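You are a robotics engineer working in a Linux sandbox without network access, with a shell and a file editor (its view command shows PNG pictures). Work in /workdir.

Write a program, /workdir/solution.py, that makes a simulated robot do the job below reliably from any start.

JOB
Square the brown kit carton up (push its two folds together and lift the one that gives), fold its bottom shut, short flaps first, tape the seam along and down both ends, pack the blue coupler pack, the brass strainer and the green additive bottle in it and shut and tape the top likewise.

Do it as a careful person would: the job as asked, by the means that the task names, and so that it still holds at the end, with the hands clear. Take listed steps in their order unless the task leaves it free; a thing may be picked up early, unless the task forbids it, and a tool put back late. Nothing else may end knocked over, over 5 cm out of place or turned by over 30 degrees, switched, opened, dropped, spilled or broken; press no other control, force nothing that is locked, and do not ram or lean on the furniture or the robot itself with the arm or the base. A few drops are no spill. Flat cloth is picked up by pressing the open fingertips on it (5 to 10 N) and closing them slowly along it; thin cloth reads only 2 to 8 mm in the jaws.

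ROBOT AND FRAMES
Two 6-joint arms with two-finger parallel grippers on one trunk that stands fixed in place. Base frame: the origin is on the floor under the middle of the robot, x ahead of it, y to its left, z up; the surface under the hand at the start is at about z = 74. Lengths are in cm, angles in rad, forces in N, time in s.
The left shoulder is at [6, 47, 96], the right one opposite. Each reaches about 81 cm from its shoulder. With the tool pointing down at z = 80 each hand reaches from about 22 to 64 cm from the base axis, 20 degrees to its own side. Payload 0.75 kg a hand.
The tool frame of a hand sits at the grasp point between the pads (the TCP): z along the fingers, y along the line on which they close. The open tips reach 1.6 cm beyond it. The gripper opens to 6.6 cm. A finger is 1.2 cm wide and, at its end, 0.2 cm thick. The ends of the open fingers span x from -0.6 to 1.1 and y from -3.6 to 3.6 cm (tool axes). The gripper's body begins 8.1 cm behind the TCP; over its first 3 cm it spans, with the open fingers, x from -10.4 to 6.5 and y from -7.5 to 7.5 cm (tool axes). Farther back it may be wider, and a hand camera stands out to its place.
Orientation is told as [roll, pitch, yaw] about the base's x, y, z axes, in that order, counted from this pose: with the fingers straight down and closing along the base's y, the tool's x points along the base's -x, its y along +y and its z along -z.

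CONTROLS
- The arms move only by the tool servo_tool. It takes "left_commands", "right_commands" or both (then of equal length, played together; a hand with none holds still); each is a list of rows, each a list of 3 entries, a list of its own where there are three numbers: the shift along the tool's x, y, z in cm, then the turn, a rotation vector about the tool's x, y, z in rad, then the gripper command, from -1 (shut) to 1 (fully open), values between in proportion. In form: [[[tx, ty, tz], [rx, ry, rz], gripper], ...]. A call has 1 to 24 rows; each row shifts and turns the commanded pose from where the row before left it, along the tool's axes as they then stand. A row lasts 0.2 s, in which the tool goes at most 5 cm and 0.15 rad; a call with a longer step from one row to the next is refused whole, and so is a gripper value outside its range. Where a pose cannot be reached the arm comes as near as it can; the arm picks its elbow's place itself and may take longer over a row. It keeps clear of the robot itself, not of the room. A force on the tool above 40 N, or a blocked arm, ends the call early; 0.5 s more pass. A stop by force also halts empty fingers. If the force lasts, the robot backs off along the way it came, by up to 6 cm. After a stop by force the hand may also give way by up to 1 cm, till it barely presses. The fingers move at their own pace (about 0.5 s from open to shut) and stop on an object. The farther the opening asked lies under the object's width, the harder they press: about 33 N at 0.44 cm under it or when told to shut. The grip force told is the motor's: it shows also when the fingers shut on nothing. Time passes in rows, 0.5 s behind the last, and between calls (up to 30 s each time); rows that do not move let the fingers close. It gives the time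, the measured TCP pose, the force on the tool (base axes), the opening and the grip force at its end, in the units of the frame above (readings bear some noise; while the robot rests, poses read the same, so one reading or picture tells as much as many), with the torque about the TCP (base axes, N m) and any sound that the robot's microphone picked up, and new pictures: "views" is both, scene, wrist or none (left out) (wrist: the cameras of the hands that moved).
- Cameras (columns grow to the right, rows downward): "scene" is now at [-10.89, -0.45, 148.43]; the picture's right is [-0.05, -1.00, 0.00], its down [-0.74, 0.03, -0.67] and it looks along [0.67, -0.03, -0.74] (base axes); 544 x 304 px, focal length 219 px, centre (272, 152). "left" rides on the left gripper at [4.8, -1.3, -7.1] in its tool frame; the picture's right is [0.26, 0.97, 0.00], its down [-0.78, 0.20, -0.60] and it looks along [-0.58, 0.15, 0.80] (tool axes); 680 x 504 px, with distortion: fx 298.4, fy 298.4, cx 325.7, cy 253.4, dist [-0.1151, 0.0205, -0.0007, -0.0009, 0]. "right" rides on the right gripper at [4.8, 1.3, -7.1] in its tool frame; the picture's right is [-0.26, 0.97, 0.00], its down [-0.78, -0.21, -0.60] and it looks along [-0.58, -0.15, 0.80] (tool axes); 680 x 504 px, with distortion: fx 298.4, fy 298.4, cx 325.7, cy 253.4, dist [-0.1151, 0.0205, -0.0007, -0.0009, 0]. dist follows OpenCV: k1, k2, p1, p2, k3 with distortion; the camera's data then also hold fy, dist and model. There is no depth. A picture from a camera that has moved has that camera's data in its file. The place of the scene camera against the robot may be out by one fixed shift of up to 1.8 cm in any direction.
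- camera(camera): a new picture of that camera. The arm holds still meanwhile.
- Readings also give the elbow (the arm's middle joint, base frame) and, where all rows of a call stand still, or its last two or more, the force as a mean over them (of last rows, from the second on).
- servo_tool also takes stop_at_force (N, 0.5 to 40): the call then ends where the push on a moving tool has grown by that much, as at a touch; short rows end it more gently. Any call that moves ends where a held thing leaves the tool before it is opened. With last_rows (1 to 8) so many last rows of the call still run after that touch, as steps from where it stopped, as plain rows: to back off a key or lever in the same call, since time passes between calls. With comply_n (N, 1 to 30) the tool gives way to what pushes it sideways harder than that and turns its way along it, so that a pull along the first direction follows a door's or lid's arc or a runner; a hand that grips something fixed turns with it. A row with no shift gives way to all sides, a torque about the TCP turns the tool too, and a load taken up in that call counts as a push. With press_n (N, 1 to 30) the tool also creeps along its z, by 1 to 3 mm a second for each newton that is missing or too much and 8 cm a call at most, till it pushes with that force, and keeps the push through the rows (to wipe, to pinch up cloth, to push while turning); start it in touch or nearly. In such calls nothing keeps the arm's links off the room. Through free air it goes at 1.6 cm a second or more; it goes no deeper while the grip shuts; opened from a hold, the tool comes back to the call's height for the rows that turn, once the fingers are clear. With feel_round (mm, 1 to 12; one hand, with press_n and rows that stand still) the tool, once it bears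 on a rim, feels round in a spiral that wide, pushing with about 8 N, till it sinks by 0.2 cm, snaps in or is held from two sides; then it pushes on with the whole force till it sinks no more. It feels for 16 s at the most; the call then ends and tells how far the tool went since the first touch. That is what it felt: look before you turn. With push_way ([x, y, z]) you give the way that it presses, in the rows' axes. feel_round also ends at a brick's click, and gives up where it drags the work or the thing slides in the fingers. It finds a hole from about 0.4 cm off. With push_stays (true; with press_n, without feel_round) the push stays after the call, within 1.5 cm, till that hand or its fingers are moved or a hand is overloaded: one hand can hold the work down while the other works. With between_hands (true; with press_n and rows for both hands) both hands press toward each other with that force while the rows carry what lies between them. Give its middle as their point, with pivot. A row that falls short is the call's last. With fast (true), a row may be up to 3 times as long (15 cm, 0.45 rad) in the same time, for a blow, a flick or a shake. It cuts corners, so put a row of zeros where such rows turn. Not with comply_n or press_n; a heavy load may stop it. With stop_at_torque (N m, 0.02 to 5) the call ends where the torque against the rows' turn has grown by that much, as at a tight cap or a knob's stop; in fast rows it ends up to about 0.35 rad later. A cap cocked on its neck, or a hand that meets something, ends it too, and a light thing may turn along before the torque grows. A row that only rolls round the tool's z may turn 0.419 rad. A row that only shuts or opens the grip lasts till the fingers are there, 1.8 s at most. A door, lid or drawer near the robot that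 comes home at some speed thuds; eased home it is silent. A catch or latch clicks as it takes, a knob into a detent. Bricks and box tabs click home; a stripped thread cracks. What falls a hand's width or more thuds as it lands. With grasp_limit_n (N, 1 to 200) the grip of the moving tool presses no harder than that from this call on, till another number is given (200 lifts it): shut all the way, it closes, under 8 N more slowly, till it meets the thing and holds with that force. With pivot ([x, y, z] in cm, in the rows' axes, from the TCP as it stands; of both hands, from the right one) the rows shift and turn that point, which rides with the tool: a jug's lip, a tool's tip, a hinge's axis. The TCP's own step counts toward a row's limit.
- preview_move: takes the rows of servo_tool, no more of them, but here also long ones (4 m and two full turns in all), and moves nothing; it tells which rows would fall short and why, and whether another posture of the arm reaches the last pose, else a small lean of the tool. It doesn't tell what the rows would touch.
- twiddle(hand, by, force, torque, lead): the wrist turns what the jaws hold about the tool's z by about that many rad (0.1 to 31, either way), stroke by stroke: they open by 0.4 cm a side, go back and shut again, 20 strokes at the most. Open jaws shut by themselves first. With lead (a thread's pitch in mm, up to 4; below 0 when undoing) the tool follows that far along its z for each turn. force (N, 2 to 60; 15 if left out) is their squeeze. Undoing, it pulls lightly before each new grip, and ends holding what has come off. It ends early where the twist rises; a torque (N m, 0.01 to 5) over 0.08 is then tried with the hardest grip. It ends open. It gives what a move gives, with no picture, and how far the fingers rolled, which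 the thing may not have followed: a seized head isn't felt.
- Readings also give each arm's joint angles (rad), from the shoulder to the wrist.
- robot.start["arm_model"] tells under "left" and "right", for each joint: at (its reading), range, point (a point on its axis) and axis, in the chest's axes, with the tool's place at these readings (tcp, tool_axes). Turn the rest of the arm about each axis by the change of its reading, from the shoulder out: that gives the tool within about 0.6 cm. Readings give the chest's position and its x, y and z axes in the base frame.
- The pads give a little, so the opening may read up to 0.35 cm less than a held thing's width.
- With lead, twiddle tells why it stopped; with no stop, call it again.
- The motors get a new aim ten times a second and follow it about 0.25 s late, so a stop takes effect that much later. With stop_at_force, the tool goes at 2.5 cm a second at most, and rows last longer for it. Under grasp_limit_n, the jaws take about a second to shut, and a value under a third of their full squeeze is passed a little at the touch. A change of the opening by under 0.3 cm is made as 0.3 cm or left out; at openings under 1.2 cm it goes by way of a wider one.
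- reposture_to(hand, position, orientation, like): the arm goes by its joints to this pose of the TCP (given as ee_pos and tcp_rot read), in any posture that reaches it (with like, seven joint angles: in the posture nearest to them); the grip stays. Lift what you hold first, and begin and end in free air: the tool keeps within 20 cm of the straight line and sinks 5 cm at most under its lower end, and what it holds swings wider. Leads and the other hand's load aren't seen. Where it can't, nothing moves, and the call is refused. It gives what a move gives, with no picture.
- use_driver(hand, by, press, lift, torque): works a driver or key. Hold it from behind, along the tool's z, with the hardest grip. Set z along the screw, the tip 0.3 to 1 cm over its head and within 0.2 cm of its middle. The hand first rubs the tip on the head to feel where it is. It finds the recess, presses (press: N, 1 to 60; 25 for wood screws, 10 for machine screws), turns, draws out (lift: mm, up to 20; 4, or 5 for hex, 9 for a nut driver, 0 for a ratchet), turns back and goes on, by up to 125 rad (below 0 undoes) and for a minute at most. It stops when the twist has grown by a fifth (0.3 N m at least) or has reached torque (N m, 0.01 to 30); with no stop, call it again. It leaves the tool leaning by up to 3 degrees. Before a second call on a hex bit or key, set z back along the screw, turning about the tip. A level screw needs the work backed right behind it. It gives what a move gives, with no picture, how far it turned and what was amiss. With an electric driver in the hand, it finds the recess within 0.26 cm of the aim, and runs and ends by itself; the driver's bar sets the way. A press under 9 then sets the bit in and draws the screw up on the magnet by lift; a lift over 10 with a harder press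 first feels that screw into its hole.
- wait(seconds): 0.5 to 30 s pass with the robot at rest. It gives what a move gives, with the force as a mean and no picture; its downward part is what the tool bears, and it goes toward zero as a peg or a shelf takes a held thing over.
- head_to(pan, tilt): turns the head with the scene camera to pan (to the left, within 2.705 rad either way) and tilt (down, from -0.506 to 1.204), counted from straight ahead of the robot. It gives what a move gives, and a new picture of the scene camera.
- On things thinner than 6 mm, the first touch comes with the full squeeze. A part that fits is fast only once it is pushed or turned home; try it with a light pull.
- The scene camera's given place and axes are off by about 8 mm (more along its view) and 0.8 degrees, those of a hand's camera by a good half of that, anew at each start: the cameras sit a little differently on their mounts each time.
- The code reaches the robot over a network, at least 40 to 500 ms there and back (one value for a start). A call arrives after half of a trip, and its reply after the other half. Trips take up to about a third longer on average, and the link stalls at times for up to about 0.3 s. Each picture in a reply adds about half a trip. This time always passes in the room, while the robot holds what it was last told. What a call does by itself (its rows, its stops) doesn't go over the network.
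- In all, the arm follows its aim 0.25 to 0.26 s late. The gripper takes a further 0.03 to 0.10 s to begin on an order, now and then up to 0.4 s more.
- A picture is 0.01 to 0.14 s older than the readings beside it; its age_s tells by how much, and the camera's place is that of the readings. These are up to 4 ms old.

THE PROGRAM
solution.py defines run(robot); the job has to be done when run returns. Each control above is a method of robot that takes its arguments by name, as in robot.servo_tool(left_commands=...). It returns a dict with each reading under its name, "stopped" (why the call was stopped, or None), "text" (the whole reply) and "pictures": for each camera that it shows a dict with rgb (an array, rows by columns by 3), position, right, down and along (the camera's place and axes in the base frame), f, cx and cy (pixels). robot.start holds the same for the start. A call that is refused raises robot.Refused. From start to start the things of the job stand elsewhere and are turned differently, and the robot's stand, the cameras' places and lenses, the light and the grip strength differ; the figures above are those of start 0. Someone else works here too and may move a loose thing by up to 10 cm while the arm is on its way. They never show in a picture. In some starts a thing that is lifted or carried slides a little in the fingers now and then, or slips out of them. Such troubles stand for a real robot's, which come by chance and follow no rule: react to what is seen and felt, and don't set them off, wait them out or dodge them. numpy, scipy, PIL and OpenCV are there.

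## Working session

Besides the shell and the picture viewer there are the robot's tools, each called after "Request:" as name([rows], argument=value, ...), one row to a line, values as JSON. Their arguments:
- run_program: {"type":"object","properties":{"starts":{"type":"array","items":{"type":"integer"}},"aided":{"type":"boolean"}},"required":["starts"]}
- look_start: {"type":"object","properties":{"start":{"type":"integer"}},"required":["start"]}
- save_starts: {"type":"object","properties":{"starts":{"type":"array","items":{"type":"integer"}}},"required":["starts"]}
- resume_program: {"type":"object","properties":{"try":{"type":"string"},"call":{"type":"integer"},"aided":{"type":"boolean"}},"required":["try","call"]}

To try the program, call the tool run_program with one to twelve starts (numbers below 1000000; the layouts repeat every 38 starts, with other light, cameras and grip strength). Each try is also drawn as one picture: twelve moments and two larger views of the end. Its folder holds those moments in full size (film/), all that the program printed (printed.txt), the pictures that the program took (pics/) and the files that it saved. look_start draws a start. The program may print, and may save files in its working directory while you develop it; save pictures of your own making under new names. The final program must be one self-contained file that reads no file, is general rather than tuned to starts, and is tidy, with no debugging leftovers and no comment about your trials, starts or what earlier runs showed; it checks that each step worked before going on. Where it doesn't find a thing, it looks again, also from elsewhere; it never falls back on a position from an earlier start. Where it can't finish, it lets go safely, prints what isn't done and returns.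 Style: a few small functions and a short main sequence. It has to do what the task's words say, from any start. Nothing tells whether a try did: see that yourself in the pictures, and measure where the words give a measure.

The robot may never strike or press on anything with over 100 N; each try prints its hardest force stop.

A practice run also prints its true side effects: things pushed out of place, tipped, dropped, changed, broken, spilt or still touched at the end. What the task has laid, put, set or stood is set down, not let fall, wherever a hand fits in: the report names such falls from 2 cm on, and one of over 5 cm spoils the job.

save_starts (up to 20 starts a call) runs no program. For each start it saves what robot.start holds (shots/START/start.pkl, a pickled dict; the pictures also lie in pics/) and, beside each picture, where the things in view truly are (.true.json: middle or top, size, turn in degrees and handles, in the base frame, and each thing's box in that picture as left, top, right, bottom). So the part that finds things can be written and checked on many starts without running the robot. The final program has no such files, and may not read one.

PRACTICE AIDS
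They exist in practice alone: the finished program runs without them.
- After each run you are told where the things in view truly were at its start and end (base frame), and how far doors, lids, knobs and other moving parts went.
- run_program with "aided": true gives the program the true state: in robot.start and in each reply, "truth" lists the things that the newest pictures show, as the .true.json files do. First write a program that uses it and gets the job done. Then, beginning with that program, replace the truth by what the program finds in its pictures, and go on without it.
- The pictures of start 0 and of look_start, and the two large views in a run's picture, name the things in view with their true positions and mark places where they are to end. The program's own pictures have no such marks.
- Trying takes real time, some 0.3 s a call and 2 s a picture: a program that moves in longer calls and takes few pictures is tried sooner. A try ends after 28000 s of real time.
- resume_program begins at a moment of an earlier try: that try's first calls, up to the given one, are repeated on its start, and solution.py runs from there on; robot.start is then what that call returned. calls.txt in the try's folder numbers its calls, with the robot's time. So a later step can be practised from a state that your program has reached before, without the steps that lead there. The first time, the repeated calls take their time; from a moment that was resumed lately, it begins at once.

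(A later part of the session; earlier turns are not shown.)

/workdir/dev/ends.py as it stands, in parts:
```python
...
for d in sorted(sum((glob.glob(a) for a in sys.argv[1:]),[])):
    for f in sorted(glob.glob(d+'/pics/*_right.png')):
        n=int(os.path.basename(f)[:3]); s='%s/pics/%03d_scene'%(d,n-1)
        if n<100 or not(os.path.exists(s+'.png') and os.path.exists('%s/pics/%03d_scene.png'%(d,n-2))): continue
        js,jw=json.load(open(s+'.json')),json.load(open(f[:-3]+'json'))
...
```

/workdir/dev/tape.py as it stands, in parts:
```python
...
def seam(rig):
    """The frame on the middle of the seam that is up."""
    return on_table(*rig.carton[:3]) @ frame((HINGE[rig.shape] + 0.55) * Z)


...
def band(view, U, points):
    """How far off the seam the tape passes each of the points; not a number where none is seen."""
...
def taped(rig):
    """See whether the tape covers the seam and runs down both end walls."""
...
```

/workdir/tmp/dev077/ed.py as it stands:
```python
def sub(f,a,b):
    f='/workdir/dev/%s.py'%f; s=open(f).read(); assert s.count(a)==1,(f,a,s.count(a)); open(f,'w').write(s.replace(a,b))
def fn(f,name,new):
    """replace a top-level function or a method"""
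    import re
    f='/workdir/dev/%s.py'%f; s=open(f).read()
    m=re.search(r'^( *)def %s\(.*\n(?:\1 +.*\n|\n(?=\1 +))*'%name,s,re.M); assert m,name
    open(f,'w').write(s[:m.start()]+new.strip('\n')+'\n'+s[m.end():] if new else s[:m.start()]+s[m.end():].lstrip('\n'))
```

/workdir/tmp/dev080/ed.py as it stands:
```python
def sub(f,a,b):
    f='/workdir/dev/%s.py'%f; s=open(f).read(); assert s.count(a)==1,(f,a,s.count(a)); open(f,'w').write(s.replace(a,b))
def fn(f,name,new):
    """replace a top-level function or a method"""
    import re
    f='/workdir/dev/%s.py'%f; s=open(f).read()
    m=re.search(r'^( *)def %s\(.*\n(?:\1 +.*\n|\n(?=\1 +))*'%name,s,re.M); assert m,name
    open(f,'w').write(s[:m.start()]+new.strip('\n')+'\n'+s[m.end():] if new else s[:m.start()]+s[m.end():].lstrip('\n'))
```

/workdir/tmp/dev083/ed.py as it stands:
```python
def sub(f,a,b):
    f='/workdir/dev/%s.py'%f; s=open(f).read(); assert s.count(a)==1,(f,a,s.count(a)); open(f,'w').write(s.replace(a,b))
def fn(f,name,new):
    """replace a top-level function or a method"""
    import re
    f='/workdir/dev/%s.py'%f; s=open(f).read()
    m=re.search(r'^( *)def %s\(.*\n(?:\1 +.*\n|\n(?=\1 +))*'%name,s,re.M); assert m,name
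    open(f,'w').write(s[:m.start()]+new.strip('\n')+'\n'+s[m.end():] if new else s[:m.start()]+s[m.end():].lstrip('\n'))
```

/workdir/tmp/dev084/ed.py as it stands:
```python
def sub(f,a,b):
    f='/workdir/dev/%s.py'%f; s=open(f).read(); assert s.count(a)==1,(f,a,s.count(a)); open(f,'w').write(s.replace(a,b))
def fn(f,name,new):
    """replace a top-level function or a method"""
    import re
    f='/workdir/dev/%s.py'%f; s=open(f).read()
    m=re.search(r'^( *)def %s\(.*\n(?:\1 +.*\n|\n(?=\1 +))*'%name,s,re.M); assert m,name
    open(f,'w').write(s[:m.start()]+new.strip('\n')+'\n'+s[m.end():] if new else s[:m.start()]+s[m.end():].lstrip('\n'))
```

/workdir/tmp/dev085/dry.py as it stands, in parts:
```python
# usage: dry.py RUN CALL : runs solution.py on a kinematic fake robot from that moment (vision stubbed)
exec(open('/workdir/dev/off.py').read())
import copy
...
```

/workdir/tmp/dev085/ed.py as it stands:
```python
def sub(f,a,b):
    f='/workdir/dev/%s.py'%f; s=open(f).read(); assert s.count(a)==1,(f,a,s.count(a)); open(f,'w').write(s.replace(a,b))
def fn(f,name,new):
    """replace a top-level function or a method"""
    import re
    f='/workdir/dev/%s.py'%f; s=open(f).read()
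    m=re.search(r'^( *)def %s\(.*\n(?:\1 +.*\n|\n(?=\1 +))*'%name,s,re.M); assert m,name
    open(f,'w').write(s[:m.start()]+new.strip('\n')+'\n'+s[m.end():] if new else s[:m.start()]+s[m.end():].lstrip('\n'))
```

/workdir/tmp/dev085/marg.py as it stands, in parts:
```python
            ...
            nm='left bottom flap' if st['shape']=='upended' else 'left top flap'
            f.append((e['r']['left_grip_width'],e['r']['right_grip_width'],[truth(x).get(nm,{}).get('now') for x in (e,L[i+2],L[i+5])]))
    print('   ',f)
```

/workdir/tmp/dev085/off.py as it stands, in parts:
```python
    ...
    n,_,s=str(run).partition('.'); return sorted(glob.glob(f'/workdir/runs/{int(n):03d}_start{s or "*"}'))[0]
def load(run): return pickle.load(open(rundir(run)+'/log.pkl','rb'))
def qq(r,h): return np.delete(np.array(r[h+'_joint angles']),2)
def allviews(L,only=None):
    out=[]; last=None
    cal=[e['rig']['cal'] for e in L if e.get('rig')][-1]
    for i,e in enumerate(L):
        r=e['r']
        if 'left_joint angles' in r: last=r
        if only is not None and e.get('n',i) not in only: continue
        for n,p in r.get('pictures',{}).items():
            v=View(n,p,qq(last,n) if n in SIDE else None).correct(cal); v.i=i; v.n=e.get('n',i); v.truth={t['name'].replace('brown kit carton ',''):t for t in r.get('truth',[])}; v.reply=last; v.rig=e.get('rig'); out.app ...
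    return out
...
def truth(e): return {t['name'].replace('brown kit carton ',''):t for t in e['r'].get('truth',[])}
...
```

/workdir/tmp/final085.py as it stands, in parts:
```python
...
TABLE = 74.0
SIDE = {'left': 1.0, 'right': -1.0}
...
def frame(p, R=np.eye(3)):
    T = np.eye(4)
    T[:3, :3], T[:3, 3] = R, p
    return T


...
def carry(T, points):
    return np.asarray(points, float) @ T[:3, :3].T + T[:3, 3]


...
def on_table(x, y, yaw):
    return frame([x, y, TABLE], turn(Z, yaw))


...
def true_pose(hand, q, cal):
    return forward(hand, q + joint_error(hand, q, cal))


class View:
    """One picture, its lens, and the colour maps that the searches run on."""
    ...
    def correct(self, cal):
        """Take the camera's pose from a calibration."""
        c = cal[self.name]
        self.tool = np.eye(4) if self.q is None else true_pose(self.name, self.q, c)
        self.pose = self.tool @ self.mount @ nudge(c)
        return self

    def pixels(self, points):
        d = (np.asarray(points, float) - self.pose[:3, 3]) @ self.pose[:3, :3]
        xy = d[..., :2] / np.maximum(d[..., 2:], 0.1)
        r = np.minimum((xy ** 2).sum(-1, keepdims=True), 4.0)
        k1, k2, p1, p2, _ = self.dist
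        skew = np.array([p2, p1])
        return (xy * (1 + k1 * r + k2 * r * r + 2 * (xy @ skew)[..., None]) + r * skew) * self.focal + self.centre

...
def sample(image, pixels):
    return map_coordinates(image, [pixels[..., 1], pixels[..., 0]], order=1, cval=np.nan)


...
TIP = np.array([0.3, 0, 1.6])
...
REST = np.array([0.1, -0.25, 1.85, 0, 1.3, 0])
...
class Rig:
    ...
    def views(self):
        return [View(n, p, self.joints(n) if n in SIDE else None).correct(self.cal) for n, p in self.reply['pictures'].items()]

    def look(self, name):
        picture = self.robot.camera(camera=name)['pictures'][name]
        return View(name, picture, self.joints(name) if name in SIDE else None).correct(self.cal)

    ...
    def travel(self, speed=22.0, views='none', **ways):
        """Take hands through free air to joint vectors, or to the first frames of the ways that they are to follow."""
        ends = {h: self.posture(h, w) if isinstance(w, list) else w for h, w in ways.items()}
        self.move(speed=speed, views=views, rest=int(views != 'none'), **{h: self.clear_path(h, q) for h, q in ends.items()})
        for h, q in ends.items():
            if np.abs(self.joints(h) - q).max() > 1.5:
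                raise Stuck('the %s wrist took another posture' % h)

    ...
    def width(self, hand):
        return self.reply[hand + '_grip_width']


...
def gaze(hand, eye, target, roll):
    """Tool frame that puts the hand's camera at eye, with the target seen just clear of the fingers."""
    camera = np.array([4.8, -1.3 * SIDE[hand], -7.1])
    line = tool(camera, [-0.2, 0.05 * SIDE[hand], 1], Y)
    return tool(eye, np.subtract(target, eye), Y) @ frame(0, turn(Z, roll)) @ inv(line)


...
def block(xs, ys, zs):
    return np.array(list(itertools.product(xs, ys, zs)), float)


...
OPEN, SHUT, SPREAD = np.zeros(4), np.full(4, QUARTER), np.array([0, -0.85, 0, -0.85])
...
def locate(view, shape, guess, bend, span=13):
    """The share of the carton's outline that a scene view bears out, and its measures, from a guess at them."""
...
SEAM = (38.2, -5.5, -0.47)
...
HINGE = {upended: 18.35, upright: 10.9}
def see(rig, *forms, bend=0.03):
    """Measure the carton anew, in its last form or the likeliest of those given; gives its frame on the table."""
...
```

View /workdir/tmp/a.png

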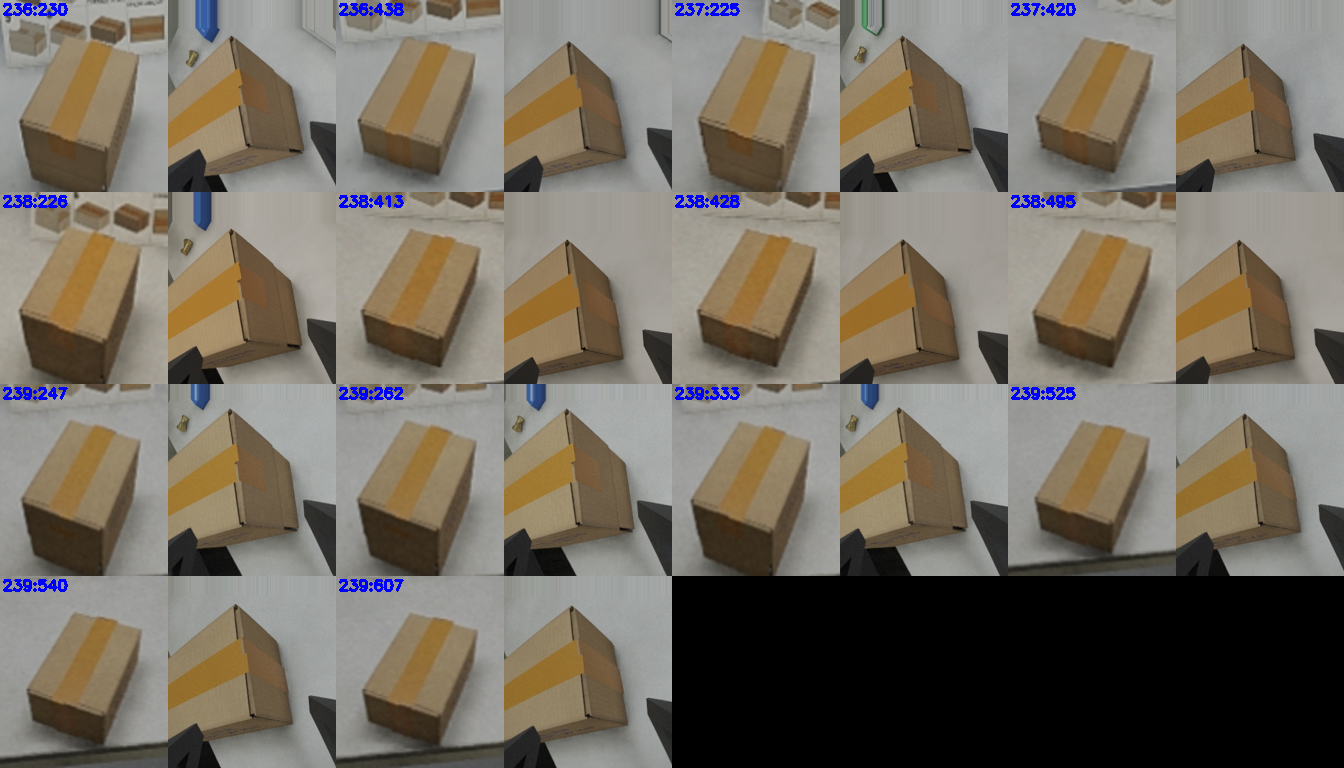

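```bash
cd /workdir && grep -n "class View" -A32 dev/vis.py; grep -n "def sample" -A6 dev/vis.py; grep -n "def gaze" -A10 dev/*.py | head -14; cat > tmp/n1.py <<'E'
import sys,glob,os,json,cv2,numpy as np
def px(j,p):
    d=np.array(p)-j['position']; z=d@j['along']; return j['cx']+j['f']*(d@j['right'])/z, j['cy']+j['f']*(d@j['down'])/z
T=[]
for st,ns in ((238,(225,412,494)),(239,(246,332,524,606)),(236,(229,))):
    for n in ns:
        s='runs/085_start%d/pics/%03d_scene'; j=json.load(open(s%(st,n)+'.json')); im=(cv2.imread(s%(st,n)+'.png').astype(np.float32)+cv2.imread(s%(st,n-1)+'.png'))/2
        top=json.load(open('runs/085_start%d/pics/%03d_right.json'%(st,n+1)))['position'][2]-15
        a=cv2.resize(cv2.getRectSubPix(im,(76,44),px(j,[28.5,-.5,top-4])),(304,176),interpolation=cv2.INTER_CUBIC)
        v=(a[...,2]-a[...,0])/(a.max(2)+1)
        t=np.hstack([np.clip(a*2.2,0,255).astype(np.uint8),cv2.applyColorMap(np.clip((v-.3)*500,0,255).astype(np.uint8),cv2.COLORMAP_TURBO)]); cv2.putText(t,'%d:%d'%(st,n),(2,14),0,.5,(255,0,0),2); T.append(t)
cv2.imwrite('tmp/a.png',np.vstack([np.hstack(T[i:i+2]) for i in range(0,8,2)]))
E
python tmp/n1.py
```

```text
39:class View:
40-    """One picture, its lens, and the colour maps that the searches run on."""
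41-
42-    def __init__(self, name, picture, q):
43-        self.name, self.q, self.rgb = name, q, picture['rgb']
44-        self.pose = frame(picture['position'], np.array([picture[k] for k in ('right', 'down', 'along')]).T)
45-        self.tool = np.eye(4) if q is None else forward(name, q)
46-        self.mount = inv(self.tool) @ self.pose
47-        self.focal = np.array([picture['f'], picture.get('fy', picture['f'])])
48-        self.centre = np.array([picture['cx'], picture['cy']]) - 0.5
49-        self.dist = np.array(picture.get('dist', np.zeros(5)), float)
50-        smooth = cv2.GaussianBlur(self.rgb.astype(np.float32), (0, 0), 0.8)
51-        flat = smooth[::4, ::4].reshape(-1, 3)
52-        white = np.median(flat[flat.min(1) >= np.percentile(flat.min(1), 92)], axis=0)
53-        if np.ptp(white) > 0.25 * white.max():
54-            white = np.full(3, white.max())
55-        self.colour = smooth / white
56-        if q is None:
57-            cv2.fillPoly(self.colour, [self.pixels(PLATE_TOP).astype(np.int32)], (0, 0, 0))
58-        red, _, blue = self.colour.transpose(2, 0, 1)
59-        self.bright = self.colour.max(2)
60-        self.brown = (red - blue) / (red + blue + 0.15)
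61-        self.hue = cv2.cvtColor(cv2.GaussianBlur(self.colour.astype(np.float32), (0, 0), 0.8), cv2.COLOR_RGB2HSV)[..., 0]
62-        self.vivid = np.ptp(self.colour, axis=2) / (self.bright + 0.2)
63-
64-    def correct(self, cal):
65-        """Take the camera's pose from a calibration."""
66-        c = cal[self.name]
67-        self.tool = np.eye(4) if self.q is None else true_pose(self.name, self.q, c)
68-        self.pose = self.tool @ self.mount @ nudge(c)
69-        return self
70-
71-    def pixels(self, points):
89:def sample(image, pixels):
90-    return map_coordinates(image, [pixels[..., 1], pixels[..., 0]], order=1, cval=np.nan)
91-
92-
93-def first_hit(eye, points, frames, halves):
94-    """Share of the way from the eye to each point at which the first box is met."""
95-    back = inv(frames)
dev/mot.py:228:def gaze(hand, eye, target, roll):
dev/mot.py-229-    """Tool frame that puts the hand's camera at eye, with the target seen just clear of the fingers."""
dev/mot.py-230-    camera = np.array([4.8, -1.3 * SIDE[hand], -7.1])
dev/mot.py-231-    line = tool(camera, [-0.2, 0.05 * SIDE[hand], 1], Y)
dev/mot.py-232-    return tool(eye, np.subtract(target, eye), Y) @ frame(0, turn(Z, roll)) @ inv(line)
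```

View /workdir/tmp/a.png

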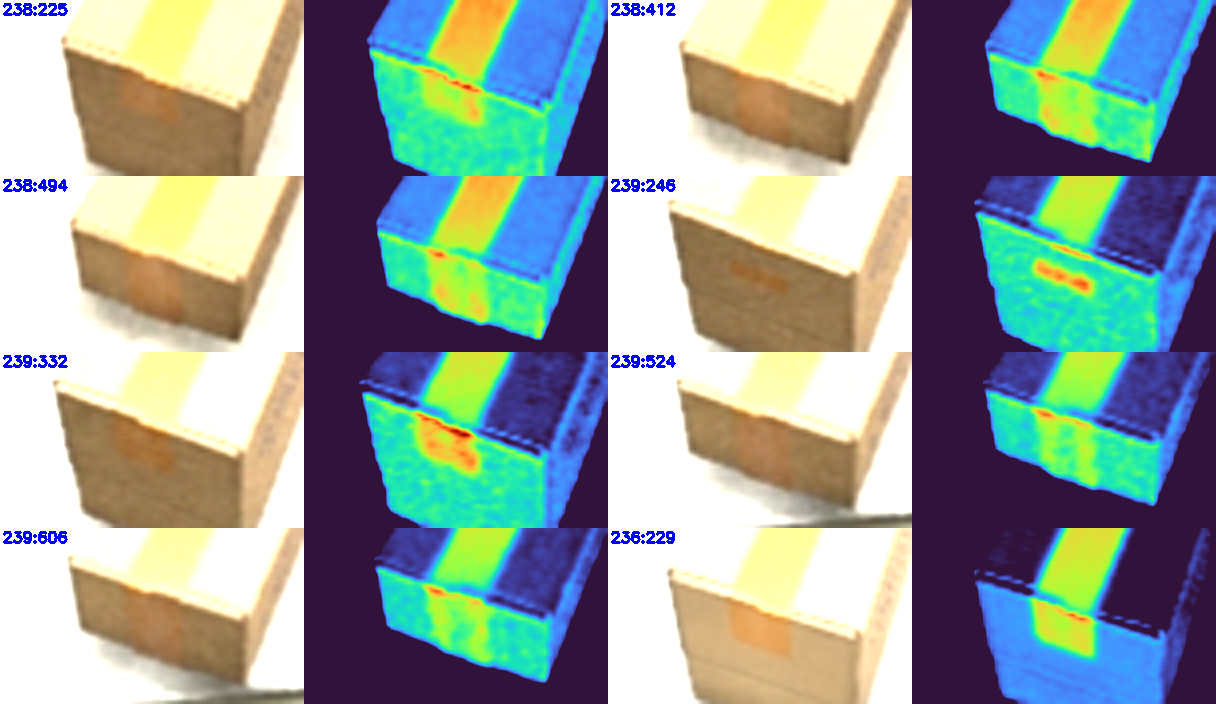

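```bash
cd /workdir; cat > tmp/n2.py <<'E'
exec(open('/workdir/dev/off.py').read())
import json
across=np.arange(-6.5,6.51,.25); out=[]
def cols(v,S,P):
    px=v.pixels(carry(S,P[:,None]+across[:,None]*Y)); return np.stack([sample(v.colour[...,k],px) for k in range(3)],-1)
def add(name,shape,S,vs,vw):
    tail=block([11.4],[0],(-1.5,-3,-4.7)); bare=block([11.4],[0],(-8,-9,-13,-15))
    d=dict(name=name,top=cols(vs,S,block(np.linspace(-10.2,10.2,12),[0],[0])),near=cols(vs,S,tail*[-1,1,1]))
    if shape=='upended': d['nearbare']=cols(vs,S,bare*[-1,1,1])
    if vw:
        d['far']=cols(vw,S,tail*[1,1,.9])
        if shape=='upended': d['farbare']=cols(vw,S,bare)
    out.append(d)
for dd in sorted(glob.glob('runs/07[07]_*')+glob.glob('runs/08[134]_*')):
    L=pickle.load(open(dd+'/log.pkl','rb')); ns=[n[0] for n in L[0]['notes'] if n[1]=='band']; E={e['n']:e for e in L[1:]}
    for a,b in zip(ns[::2],ns[1::2]):
        st=E[b]['rig']; S=on_table(*st['carton'][:3])@frame((HINGE[globals()[st['shape']]]+.55)*Z)
        add(dd[6:].replace('_start','.')+':%d'%a,st['shape'],S,View('scene',E[a]['r']['pictures']['scene'],None).correct(st['cal']),View('right',E[b]['r']['pictures']['right'],qq(E[b]['r'],'right')).correct(st['cal']))
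for d in sorted(glob.glob('runs/085_*')):
    for f in sorted(glob.glob(d+'/pics/*_right.png')):
        n=int(os.path.basename(f)[:3]); s='%s/pics/%03d_scene'%(d,n-1)
        if n<100 or not(os.path.exists(s+'.png') and os.path.exists('%s/pics/%03d_scene.png'%(d,n-2))): continue
        p=json.load(open(s+'.json')); p['rgb']=cv2.imread(s+'.png')[:,:,::-1].copy(); v=View('scene',p,None)
        shape=upended if json.load(open(f[:-3]+'json'))['position'][2]>104 else upright
        sh,m=locate(v,shape,np.r_[SEAM,SHUT],.1,13)
        add(d[6:].replace('_start','.')+':%d'%n,shape.__name__,on_table(*m[:3])@frame((HINGE[shape]+.55)*Z),v,None)
pickle.dump(out,open('tmp/n2.pkl','wb'))
E
python tmp/n2.py; cat > tmp/n3.py <<'E'
import pickle,numpy as np
D=pickle.load(open('tmp/n2.pkl','rb')); across=np.arange(-6.5,6.51,.25); mid=across[12:-12]; w=np.abs(across-mid[:,None])<2.4; K=(w/w.sum(1)[:,None]-~w/(~w).sum(1)[:,None]).T
M={'vivid':lambda c:np.ptp(c,axis=-1)/(c.max(-1)+.2),'rg':lambda c:2*(c[...,0]-c[...,1])/(c.max(-1)+.1),'mix':lambda c:(3*c[...,0]-2*c[...,1]-c[...,2])/(c.max(-1)+.1)/2}
print(len(D))
for n,f in M.items():
    print('==',n)
    for k in ('top','near','far','nearbare','farbare'):
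        v=[]
        for d in D:
            if k in d:
                c=f(d[k])@K; s=np.nan_to_num(c.max(1))*(np.abs(mid[c.argmax(1)])<(2.8 if 'far' in k else 1.9))
                v.append((np.sort(s)[-2] if 'bare' in k else s.min(),d['name']))
        v.sort(reverse='bare' in k); print(k,'med %.3f'%np.median([a for a,_ in v]),' '.join(('%.3f(%s)'%a if k=='near' and n!='rg' else '%.3f'%a[0]) for a in v[:(26 if k=='near' else 7)]))
E
python tmp/n3.py
```

```text
144
== vivid
top med 0.171 0.000 0.000 0.000 0.010 0.016 0.108 0.119
near med 0.128 0.000(70.39:364) 0.000(70.39:379) 0.000(70.39:441) 0.000(70.39:456) 0.000(70.39:516) 0.000(70.39:531) 0.000(81.207:258) 0.000(81.207:337) 0.000(83.212:396) 0.000(83.212:524) 0.004(70.39:591) 0.006(83.212:460) 0.006(83.206:422) 0.013(85.239:247) 0.015(85.239:262) 0.030(70.54:280) 0.031(70.42:207) 0.041(70.54:296) 0.042(81.212:417) 0.044(85.239:525) 0.047(77.85:431) 0.048(81.212:401) 0.048(84.212:420) 0.049(85.239:540) 0.049(77.85:464) 0.050(85.239:607)
far med 0.096 0.050 0.063 0.065 0.065 0.065 0.066 0.067
nearbare med 0.000 0.016 0.015 0.015 0.012 0.011 0.010 0.009
farbare med 0.002 0.038 0.014 0.010 0.008 0.007 0.007 0.007
== rg
top med 0.161 0.000 0.000 0.000 0.000 0.011 0.114 0.115
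near med 0.170 0.000 0.000 0.000 0.000 0.000 0.000 0.000 0.000 0.000 0.000 0.000 0.000 0.006 0.016 0.030 0.033 0.039 0.048 0.065 0.073 0.077 0.077 0.077 0.080 0.088 0.102
far med 0.139 0.088 0.089 0.089 0.092 0.094 0.097 0.099
nearbare med 0.004 0.038 0.021 0.021 0.020 0.017 0.017 0.016
farbare med 0.000 0.010 0.008 0.008 0.007 0.007 0.006 0.006
== mix
top med 0.172 0.000 0.000 0.000 0.000 0.014 0.119 0.128
near med 0.161 0.000(70.39:364) 0.000(70.39:379) 0.000(70.39:456) 0.000(70.39:516) 0.000(70.39:531) 0.000(70.39:591) 0.000(81.207:258) 0.000(81.207:337) 0.000(83.206:422) 0.000(83.212:396) 0.000(83.212:460) 0.000(83.212:524) 0.006(70.39:441) 0.014(85.239:247) 0.025(85.239:262) 0.032(70.54:280) 0.037(70.42:207) 0.047(70.54:296) 0.062(70.39:192) 0.063(77.85:431) 0.063(81.212:417) 0.065(84.212:420) 0.066(77.85:464) 0.070(81.212:401) 0.073(70.42:392) 0.077(85.239:525)
far med 0.120 0.071 0.078 0.081 0.082 0.083 0.084 0.085
nearbare med 0.000 0.028 0.023 0.020 0.018 0.016 0.015 0.015
farbare med 0.000 0.009 0.008 0.008 0.006 0.006 0.006 0.006
```

```bash
cd /workdir && cat > tmp/n4.py <<'E'
exec(open('tmp/n3.py').read().split("print(len(D))")[0])
np.set_printoptions(precision=3,suppress=True)
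v=sorted(((f:=(M['rg'](d['near'])@K).max(1)).min(),d['name'],f,np.median((M['rg'](d['top'])@K).max(1))) for d in D)
for a in v[12:36]: print(a[1],a[2],'ratio %.2f'%(a[2].min()/a[2].max()))
print(sorted(round(float(a[2].min()/a[2].max()),2) for a in v[36:])[:10])
print(sorted(round(float((f:=(M['rg'](d['far'])@K).max(1)).min()/f.max()),2) for d in D if 'far' in d)[:10])
E
python tmp/n4.py
```

```text
70.39:591 [0.028 0.019 0.06 ] ratio 0.32
70.39:531 [0.03  0.02  0.058] ratio 0.34
70.54:280 [0.03  0.201 0.22 ] ratio 0.14
85.239:262 [0.063 0.033 0.163] ratio 0.20
70.42:207 [0.219 0.196 0.039] ratio 0.18
70.54:296 [0.048 0.213 0.217] ratio 0.22
70.39:192 [0.206 0.189 0.065] ratio 0.32
77.85:431 [0.172 0.138 0.073] ratio 0.43
77.85:464 [0.176 0.144 0.077] ratio 0.43
84.212:420 [0.143 0.112 0.077] ratio 0.54
70.42:392 [0.214 0.182 0.077] ratio 0.36
81.212:417 [0.136 0.107 0.08 ] ratio 0.59
81.212:401 [0.137 0.117 0.088] ratio 0.64
85.238:495 [0.119 0.102 0.114] ratio 0.86
85.239:525 [0.116 0.104 0.106] ratio 0.90
85.238:413 [0.131 0.109 0.119] ratio 0.83
85.238:428 [0.115 0.113 0.134] ratio 0.84
85.238:226 [0.131 0.119 0.14 ] ratio 0.85
81.216:213 [0.137 0.133 0.123] ratio 0.90
81.216:395 [0.123 0.131 0.143] ratio 0.86
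85.239:540 [0.128 0.126 0.123] ratio 0.97
70.47:376 [0.146 0.13  0.125] ratio 0.85
85.239:607 [0.144 0.127 0.13 ] ratio 0.88
81.212:483 [0.132 0.142 0.133] ratio 0.93
[0.81, 0.83, 0.84, 0.85, 0.86, 0.86, 0.87, 0.87, 0.88, 0.88]
[0.65, 0.66, 0.66, 0.73, 0.75, 0.75, 0.76, 0.76, 0.78, 0.79]
```

```bash
cd /workdir && python - <<'E'
exec(open('dev/ed.py').read())
fn('tape','band','''def band(view, U, points):
    """How clearly the tape, which is redder than the card, shows across the seam at each of the points."""
    across = np.arange(-6.5, 6.51, 0.25)
    redness = (view.colour[..., 0] - view.colour[..., 1]) / (view.bright + 0.1)
    lines = sample(redness, view.pixels(carry(U, points[:, None] + across[:, None] * Y)))
    windows = np.abs(across - across[18:-18, None]) < 2.4
    return (lines @ (windows / windows.sum(1)[:, None] - ~windows / (~windows).sum(1)[:, None]).T).max(1)
''')
fn('tape','taped','''def taped(rig):
    """See whether the tape covers the seam and runs down both end walls, with no gap."""
    rig.travel(left=REST, right=REST)
    see(rig, bend=0.1)
    S, scene, tail = seam(rig), rig.look('scene'), block([11.4], [0], (-1.5, -3, -4.7))
    top, near = band(scene, S, block(np.linspace(-10.2, 10.2, 12), [0], [0])), band(scene, S, tail * [-1, 1, 1])
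    rig.travel(views='wrist', right=[gaze('right', carry(S, [22, -12, 15]), carry(S, [11, 0, -3]), 2.0)])
    far = band(rig.views()[0], S, tail * [1, 1, 0.9])
    rig.travel(right=REST)
    return all(shown.min() > max(0.03, even * shown.max()) for shown, even in ((top, 0.5), (near, 0.72), (far, 0.5)))
''')
E
grep -n "band" dev/dbg.py dev/main.py; cat > tmp/n5.py <<'E'
import pickle,numpy as np
D=pickle.load(open('tmp/n2.pkl','rb')); across=np.arange(-6.5,6.51,.25); w=np.abs(across-across[18:-18,None])<2.4; K=(w/w.sum(1)[:,None]-~w/(~w).sum(1)[:,None]).T
b=lambda c:((c[...,0]-c[...,1])/(c.max(-1)+.1)@K).max(1)
for k,e in (('top',.5),('near',.72),('far',.5)):
    m=sorted((round(float(b(d[k]).min()/max(.03,e*b(d[k]).max())),2),d['name']) for d in D if k in d)
    print(k,'rejected',[n for v,n in m if not v>1],'closest passes',[a for a in m if a[0]>1][:3])
E
python tmp/n5.py; python dev/ends.py 'runs/085_start24[1-7]'
```

```text
dev/main.py:12:    tap('band',lambda r,*a:str(r) if np.isnan(r).any() else str(np.abs(r).max()))
dev/main.py:25:    print('band',*[n[2] for n in spy.notes if n[1]=='band'])
top rejected ['83.212:396', '83.212:460', '83.212:524', '70.54:296', '70.54:280'] closest passes [(1.03, '77.80:392'), (1.08, '77.80:197'), (1.09, '83.223:446')]
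near rejected ['81.207:337', '70.39:379', '81.207:258', '83.212:524', '83.206:422', '70.39:516', '70.39:456', '83.212:396', '70.39:441', '85.239:247', '70.39:531', '70.54:280', '83.212:460', '70.39:364', '70.42:207', '85.239:262', '70.39:591', '70.54:296', '70.39:192', '70.42:392', '77.85:431', '77.85:464', '84.212:420', '81.212:417', '81.212:401'] closest passes [(1.13, '85.239:333'), (1.15, '81.217:441'), (1.16, '85.238:413')]
far rejected [] closest passes [(1.31, '77.85:464'), (1.32, '77.85:431'), (1.32, '77.85:529')]
12
```

View /workdir/tmp/a.png

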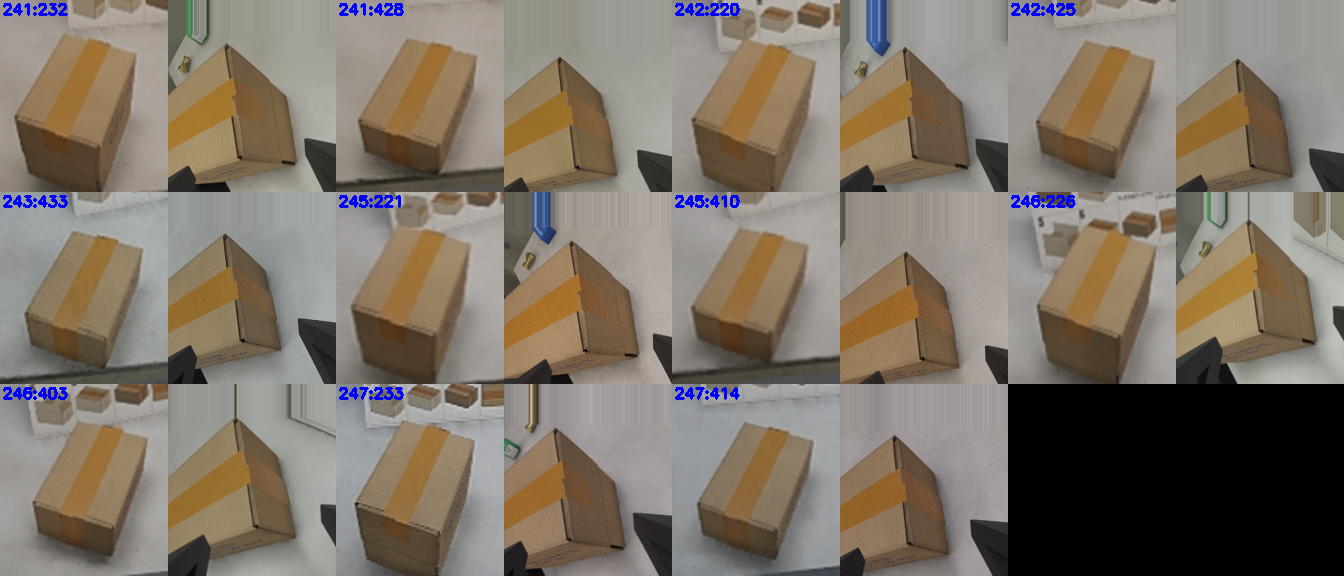

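```bash
cd /workdir && python - <<'E'
exec(open('dev/ed.py').read())
sub('tape',"((top, 0.5), (near, 0.72), (far, 0.5))","((top, 0.35), (near, 0.72), (far, 0.45))")
sub('main',"str(r) if np.isnan(r).any() else str(np.abs(r).max())","'%.2f'%(r.min()/r.max())")
sub('ends',"""s='%s/pics/%03d_scene'%(d,n-1)
        if n<100 or not(os.path.exists(s+'.png') and os.path.exists('%s/pics/%03d_scene.png'%(d,n-2))): continue""",
"""has=lambda k:os.path.exists('%s/pics/%03d_scene.png'%(d,k)); m=[k for k in range(n-1,n-4,-1) if has(k) and has(k-1)]
        if n<100 or not m or json.load(open(f[:-3]+'json'))['position'][0]<48: continue
        s='%s/pics/%03d_scene'%(d,m[0])""")
E
python dev/ends.py 'runs/085_start24[34]'; ls runs/085_start244/pics | grep png | tr '\n' ' ' | cut -c560-; python - <<'E'
import cv2,numpy as np
a=cv2.imread('/workdir/tmp/a.png'); f=cv2.imread('/workdir/runs/085_start244/film.png')
cv2.imwrite('/workdir/tmp/a.png',np.vstack([cv2.resize(a,(1280,a.shape[0]*1280//a.shape[1])),f]))
E
```

```text
4
 182_right.png 189_scene.png 192_scene.png 234_scene.png 236_scene.png 237_scene.png 239_right.png 244_scene.png 259_scene.png 263_scene.png 267_scene.png 270_scene.png 271_scene.png 273_left.png 274_left.png 275_left.png 293_scene.png 294_scene.png 296_left.png 297_left.png 298_left.png 311_scene.png 312_scene.png 314_left.png 316_left.png 317_left.png 318_left.png 334_scene.png 335_scene.png 337_left.png 340_scene.png 342_scene.png 361_scene.png 368_scene.png 370_right.png 376_scene.png 379_scene.png 449_scene.png 451_scene.png 453_scene.png 454_scene.png 456_right.png 
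```

View /workdir/tmp/a.png

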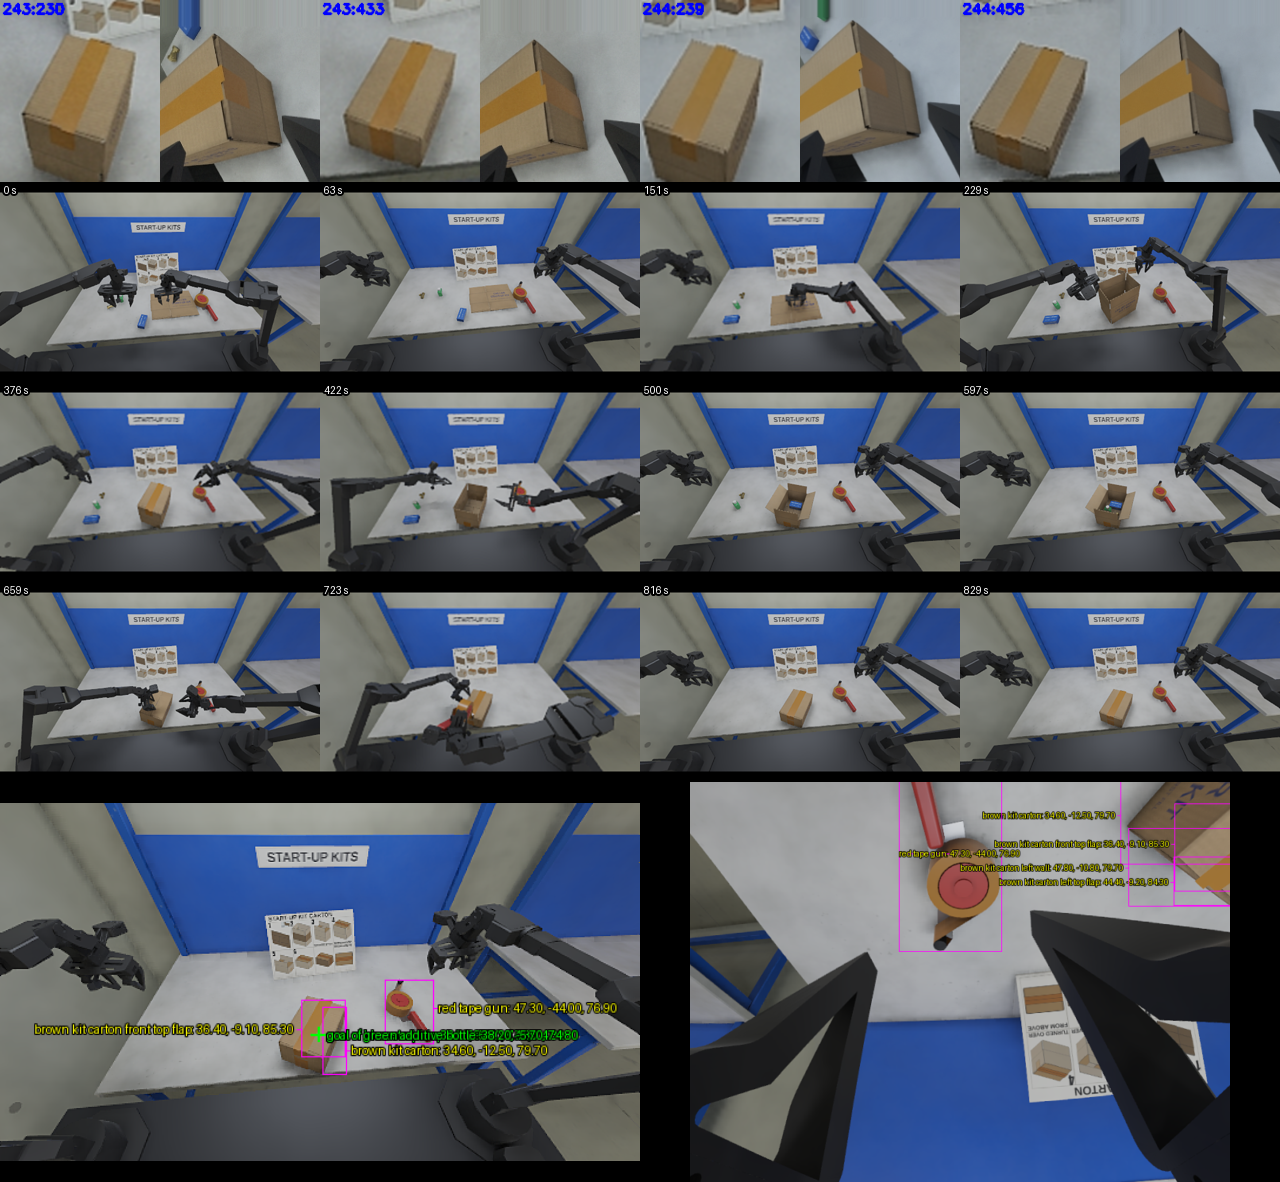

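```bash
cd /workdir; cp -r dev tmp/dev086; cat > tmp/s1.py <<'E'
exec(open('/workdir/dev/off.py').read())
for d in sorted(sum((glob.glob(a) for a in sys.argv[1:]),[])):
    L=pickle.load(open(d+'/log.pkl','rb'))[1:]; L=[e for e in L if 'left_grip_width' in e['r'] or truth(e)]
    idx=[i for i,e in enumerate(L) if e['rig']['shape'] in('upright','upended') and all(.3<e['r'].get(h+'_grip_width',9)<2.1 for h in SIDE) and e['rig']['held'] is None]
    groups=[]
    for i in idx:
        if groups and i-groups[-1][-1]<6: groups[-1].append(i)
        else: groups.append([i])
    for g in groups:
        sh=L[g[0]]['rig']['shape']; end='top' if sh=='upright' else 'bottom'; s=''
        for h,side in (('right','left'),('left','right')):
            w=[L[i]['r'][h+'_grip_width'] for i in (g[0],g[-1])]
            e=L[g[-1]]; z=carry(true_pose(h,qq(e['r'],h),e['rig']['cal'][h]),TIP)[2]-TABLE-HINGE[globals()[sh]]
            s+=' |%s w %.2f %.2f z %.1f'%(h[0],*w,z)
        A=lambda e,side:(lambda t:t and [v for k,v in t.items() if 'turned' in k or 'angle' in k or k=='at'])(truth(e).get('brown kit carton %s %s flap'%(side,end)))
        for side in ('left','right'):
            a=[x[0] for i in g if (x:=A(L[i],side))]; b=[x[0] for i in range(g[-1]+2,g[-1]+6) if (x:=A(L[i],side))]
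            s+=' |%s %s -> %s'%(side[0],'%.0f %.0f %.0f'%(a[0],max(a),a[-1]) if a else '-','%.0f'%b[-1] if b else '-')
        print(d[6:].replace('_start','.'),sh[2],s)
E
python - <<'E'
exec(open('/workdir/dev/off.py').read())
print([v for k,v in truth(load('84.235')[1]).items() if 'flap' in k][:1])
E
python tmp/s1.py 'runs/084*' 'runs/083_start22*'
```

```text
[{'name': 'brown kit carton left bottom flap', 'centre': [33.9, -21.5, 74.8], 'handles': [[30.5, -23.2, 74.9]], 'moves': 'turns', 'axis': [-0.22, -0.97, 0.03], 'pivot': [37.7, -22.3, 74.8], 'now': 0.0, 'shut_open': [90.0, 0.0]}]
83.220 e  |r w 1.31 0.74 z -1.9 |l w 1.08 0.93 z -1.6 |l - -> - |r - -> -
83.220 r  |r w 1.31 0.93 z -2.2 |l w 1.16 0.84 z -1.4 |l - -> - |r - -> -
83.223 e  |r w 0.67 0.96 z -2.0 |l w 0.96 0.99 z -1.8 |l - -> - |r - -> -
83.223 r  |r w 1.30 0.93 z -2.4 |l w 1.07 0.99 z -1.4 |l - -> - |r - -> -
83.224 e  |r w 1.22 0.97 z -2.0 |l w 1.12 0.97 z -1.8 |l - -> - |r - -> -
83.224 r  |r w 1.04 0.94 z -2.1 |l w 1.08 0.94 z -1.8 |l - -> - |r - -> -
83.225 e  |r w 1.01 1.05 z -1.5 |l w 1.01 0.78 z -1.6 |l - -> - |r - -> -
83.225 r  |r w 1.05 1.01 z -2.5 |l w 1.05 0.66 z -2.2 |l - -> - |r - -> -
83.226 e  |r w 1.13 0.99 z -1.6 |l w 1.04 0.99 z -1.3 |l - -> - |r - -> -
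83.226 r  |r w 1.07 0.93 z -2.4 |l w 1.07 1.01 z -1.7 |l - -> - |r - -> -
83.227 e  |r w 0.80 0.97 z -2.2 |l w 0.95 1.02 z -1.7 |l - -> - |r - -> -
83.227 r  |r w 1.40 1.38 z -2.3 |l w 0.99 1.04 z -1.7 |l - -> - |r - -> -
83.228 e  |r w 0.87 0.89 z -1.6 |l w 0.99 1.01 z -1.5 |l - -> - |r - -> -
83.228 r  |r w 1.04 0.97 z -1.4 |l w 1.04 1.03 z -1.7 |l - -> - |r - -> -
83.229 e  |r w 0.84 0.87 z -0.6 |l w 0.99 0.99 z -1.5 |l - -> - |r - -> -
83.229 r  |r w 0.99 0.95 z -2.4 |l w 1.03 0.95 z -1.8 |l - -> - |r - -> -
84.206 e  |r w 0.94 0.98 z -1.6 |l w 0.88 0.98 z -1.8 |l - -> - |r - -> -
84.206 r  |r w 0.94 0.94 z -2.4 |l w 1.01 1.05 z -1.9 |l - -> - |r - -> -
84.212 e  |r w 1.02 1.04 z -1.7 |l w 1.10 1.05 z -1.7 |l - -> - |r - -> -
84.212 r  |r w 1.09 1.04 z -2.1 |l w 1.05 0.80 z -1.5 |l - -> - |r - -> -
84.218 e  |r w 1.00 1.00 z -1.6 |l w 0.92 1.03 z -1.7 |l - -> - |r - -> -
84.218 r  |r w 1.13 1.05 z -2.2 |l w 1.00 1.03 z -1.2 |l - -> - |r - -> -
84.220 e  |r w 1.31 0.91 z -1.7 |l w 1.12 0.97 z -1.6 |l - -> - |r - -> -
84.220 r  |r w 0.97 0.95 z -2.5 |l w 0.95 0.93 z -2.0 |l - -> - |r - -> -
84.221 e  |r w 0.96 1.01 z -1.8 |l w 1.14 1.01 z -1.7 |l - -> - |r - -> -
84.221 r  |r w 0.96 0.99 z -2.3 |l w 0.99 1.05 z -1.8 |l - -> - |r - -> -
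84.231 e  |r w 0.92 0.96 z -1.2 |l w 1.05 0.97 z -1.6 |l - -> - |r - -> -
84.231 r  |r w 0.92 0.92 z -2.3 |l w 1.00 0.96 z -1.9 |l - -> - |r - -> -
84.232 e  |r w 1.10 0.97 z -1.4 |l w 0.80 0.88 z -1.9 |l - -> - |r - -> -
84.232 r  |r w 0.88 0.80 z -2.5 |l w 0.97 0.95 z -1.9 |l - -> - |r - -> -
84.233 e  |r w 1.34 0.95 z -1.7 |l w 0.92 0.90 z -1.7 |l - -> - |r - -> -
84.233 r  |r w 1.12 0.62 z -2.0 |l w 1.29 0.73 z -1.8 |l - -> - |r - -> -
84.234 e  |r w 0.97 0.94 z -2.1 |l w 1.26 0.79 z -1.9 |l - -> - |r - -> -
84.234 r  |r w 1.26 0.86 z -0.3 |l w 1.30 0.97 z -1.7 |l - -> - |r - -> -
84.235 e  |r w 0.95 1.03 z -1.7 |l w 0.99 0.53 z -1.7 |l - -> - |r - -> -
84.235 r  |r w 1.14 1.03 z -2.1 |l w 0.95 1.03 z -1.7 |l - -> - |r - -> -
```

```bash
cd /workdir && sed -i "s/if 'turned' in k or 'angle' in k or k=='at'/if k=='now'/" tmp/s1.py && python tmp/s1.py 'runs/084*' 'runs/083_start22[3-8]' | sed 's/ z -[0-9.]*//g; s/|r w/w/; s/|l w//' | sort -k2,2 -s; python - <<'E'
exec(open('/workdir/dev/off.py').read())
for run,a,b in (('84.232',299,330),):
  for e in load(run)[1:]:
    if a<=e['n']<=b and truth(e): print(e['n'],[truth(e).get('brown kit carton %s top flap'%s,{}).get('now') for s in ('left','right','front','back')],end='; ')
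E
grep -n "def jaws" -A14 dev/mot.py
```

```text
83.223 e  w 0.67 0.96  0.96 0.99 |l - -> - |r - -> -
83.224 e  w 1.22 0.97  1.12 0.97 |l - -> - |r - -> -
83.225 e  w 1.01 1.05  1.01 0.78 |l - -> - |r - -> -
83.226 e  w 1.13 0.99  1.04 0.99 |l - -> - |r - -> -
83.227 e  w 0.80 0.97  0.95 1.02 |l - -> - |r - -> -
83.228 e  w 0.87 0.89  0.99 1.01 |l - -> - |r - -> -
84.206 e  w 0.94 0.98  0.88 0.98 |l - -> - |r - -> -
84.212 e  w 1.02 1.04  1.10 1.05 |l - -> - |r - -> -
84.218 e  w 1.00 1.00  0.92 1.03 |l - -> - |r - -> -
84.220 e  w 1.31 0.91  1.12 0.97 |l - -> - |r - -> -
84.221 e  w 0.96 1.01  1.14 1.01 |l - -> - |r - -> -
84.231 e  w 0.92 0.96  1.05 0.97 |l - -> - |r - -> -
84.232 e  w 1.10 0.97  0.80 0.88 |l - -> - |r - -> -
84.233 e  w 1.34 0.95  0.92 0.90 |l - -> - |r - -> -
84.234 e  w 0.97 0.94  1.26 0.79 |l - -> - |r - -> -
84.235 e  w 0.95 1.03  0.99 0.53 |l - -> - |r - -> -
83.223 r  w 1.30 0.93  1.07 0.99 |l - -> - |r - -> -
83.224 r  w 1.04 0.94  1.08 0.94 |l - -> - |r - -> -
83.225 r  w 1.05 1.01  1.05 0.66 |l - -> - |r - -> -
83.226 r  w 1.07 0.93  1.07 1.01 |l - -> - |r - -> -
83.227 r  w 1.40 1.38  0.99 1.04 |l - -> - |r - -> -
83.228 r  w 1.04 0.97  1.04 1.03 |l - -> - |r - -> -
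84.206 r  w 0.94 0.94  1.01 1.05 |l - -> - |r - -> -
84.212 r  w 1.09 1.04  1.05 0.80 |l - -> - |r - -> -
84.218 r  w 1.13 1.05  1.00 1.03 |l - -> - |r - -> -
84.220 r  w 0.97 0.95  0.95 0.93 |l - -> - |r - -> -
84.221 r  w 0.96 0.99  0.99 1.05 |l - -> - |r - -> -
84.231 r  w 0.92 0.92  1.00 0.96 |l - -> - |r - -> -
84.232 r  w 0.88 0.80  0.97 0.95 |l - -> - |r - -> -
84.233 r  w 1.12 0.62  1.29 0.73 |l - -> - |r - -> -
84.234 r  w 1.26 0.86  1.30 0.97 |l - -> - |r - -> -
84.235 r  w 1.14 1.03  0.95 1.03 |l - -> - |r - -> -
299 [None, None, None, None]; 300 [None, None, None, None]; 301 [None, None, None, None]; 302 [None, None, None, None]; 303 [None, None, None, None]; 304 [None, None, None, None]; 305 [None, None, None, None]; 306 [None, None, None, None]; 307 [None, None, None, None]; 308 [None, None, None, None]; 309 [None, None, None, None]; 310 [None, None, None, None]; 311 [None, None, None, None]; 312 [None, None, None, None]; 313 [None, None, None, None]; 314 [None, None, None, None]; 315 [None, None, None, None]; 316 [None, None, None, None]; 317 [None, None, None, None]; 318 [None, None, None, None]; 319 [None, None, None, None]; 320 [None, None, None, None]; 321 [None, None, None, None]; 322 [None, None, None, None]; 323 [None, None, None, None]; 324 [None, None, None, None]; 325 [None, None, None, None]; 326 [None, None, None, None]; 327 [None, None, None, None]; 328 [None, None, None, None]; 329 [None, None, None, None]; 330 [None, None, None, None]; 203:    def jaws(self, force=200, **openings):
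204-        """Set the openings in cm and wait for the fingers."""
205-        self.grip.update({h: w / 3.3 - 1 for h, w in openings.items()})
206-        return self.attempt(rest=3, grasp_limit_n=force, **{h: self.goal[h] for h in openings})
207-
208-    def width(self, hand):
209-        return self.reply[hand + '_grip_width']
210-
211-
212-def tips(p, along, camera):
213-    """Tool frame with the fingertips at p, pointing along one direction, the camera toward another."""
214-    return tool(p, along, np.cross(along, camera)) @ frame(-TIP)
215-
216-
217-def eased(hand, T, reach=58.5, point=TIP):
```

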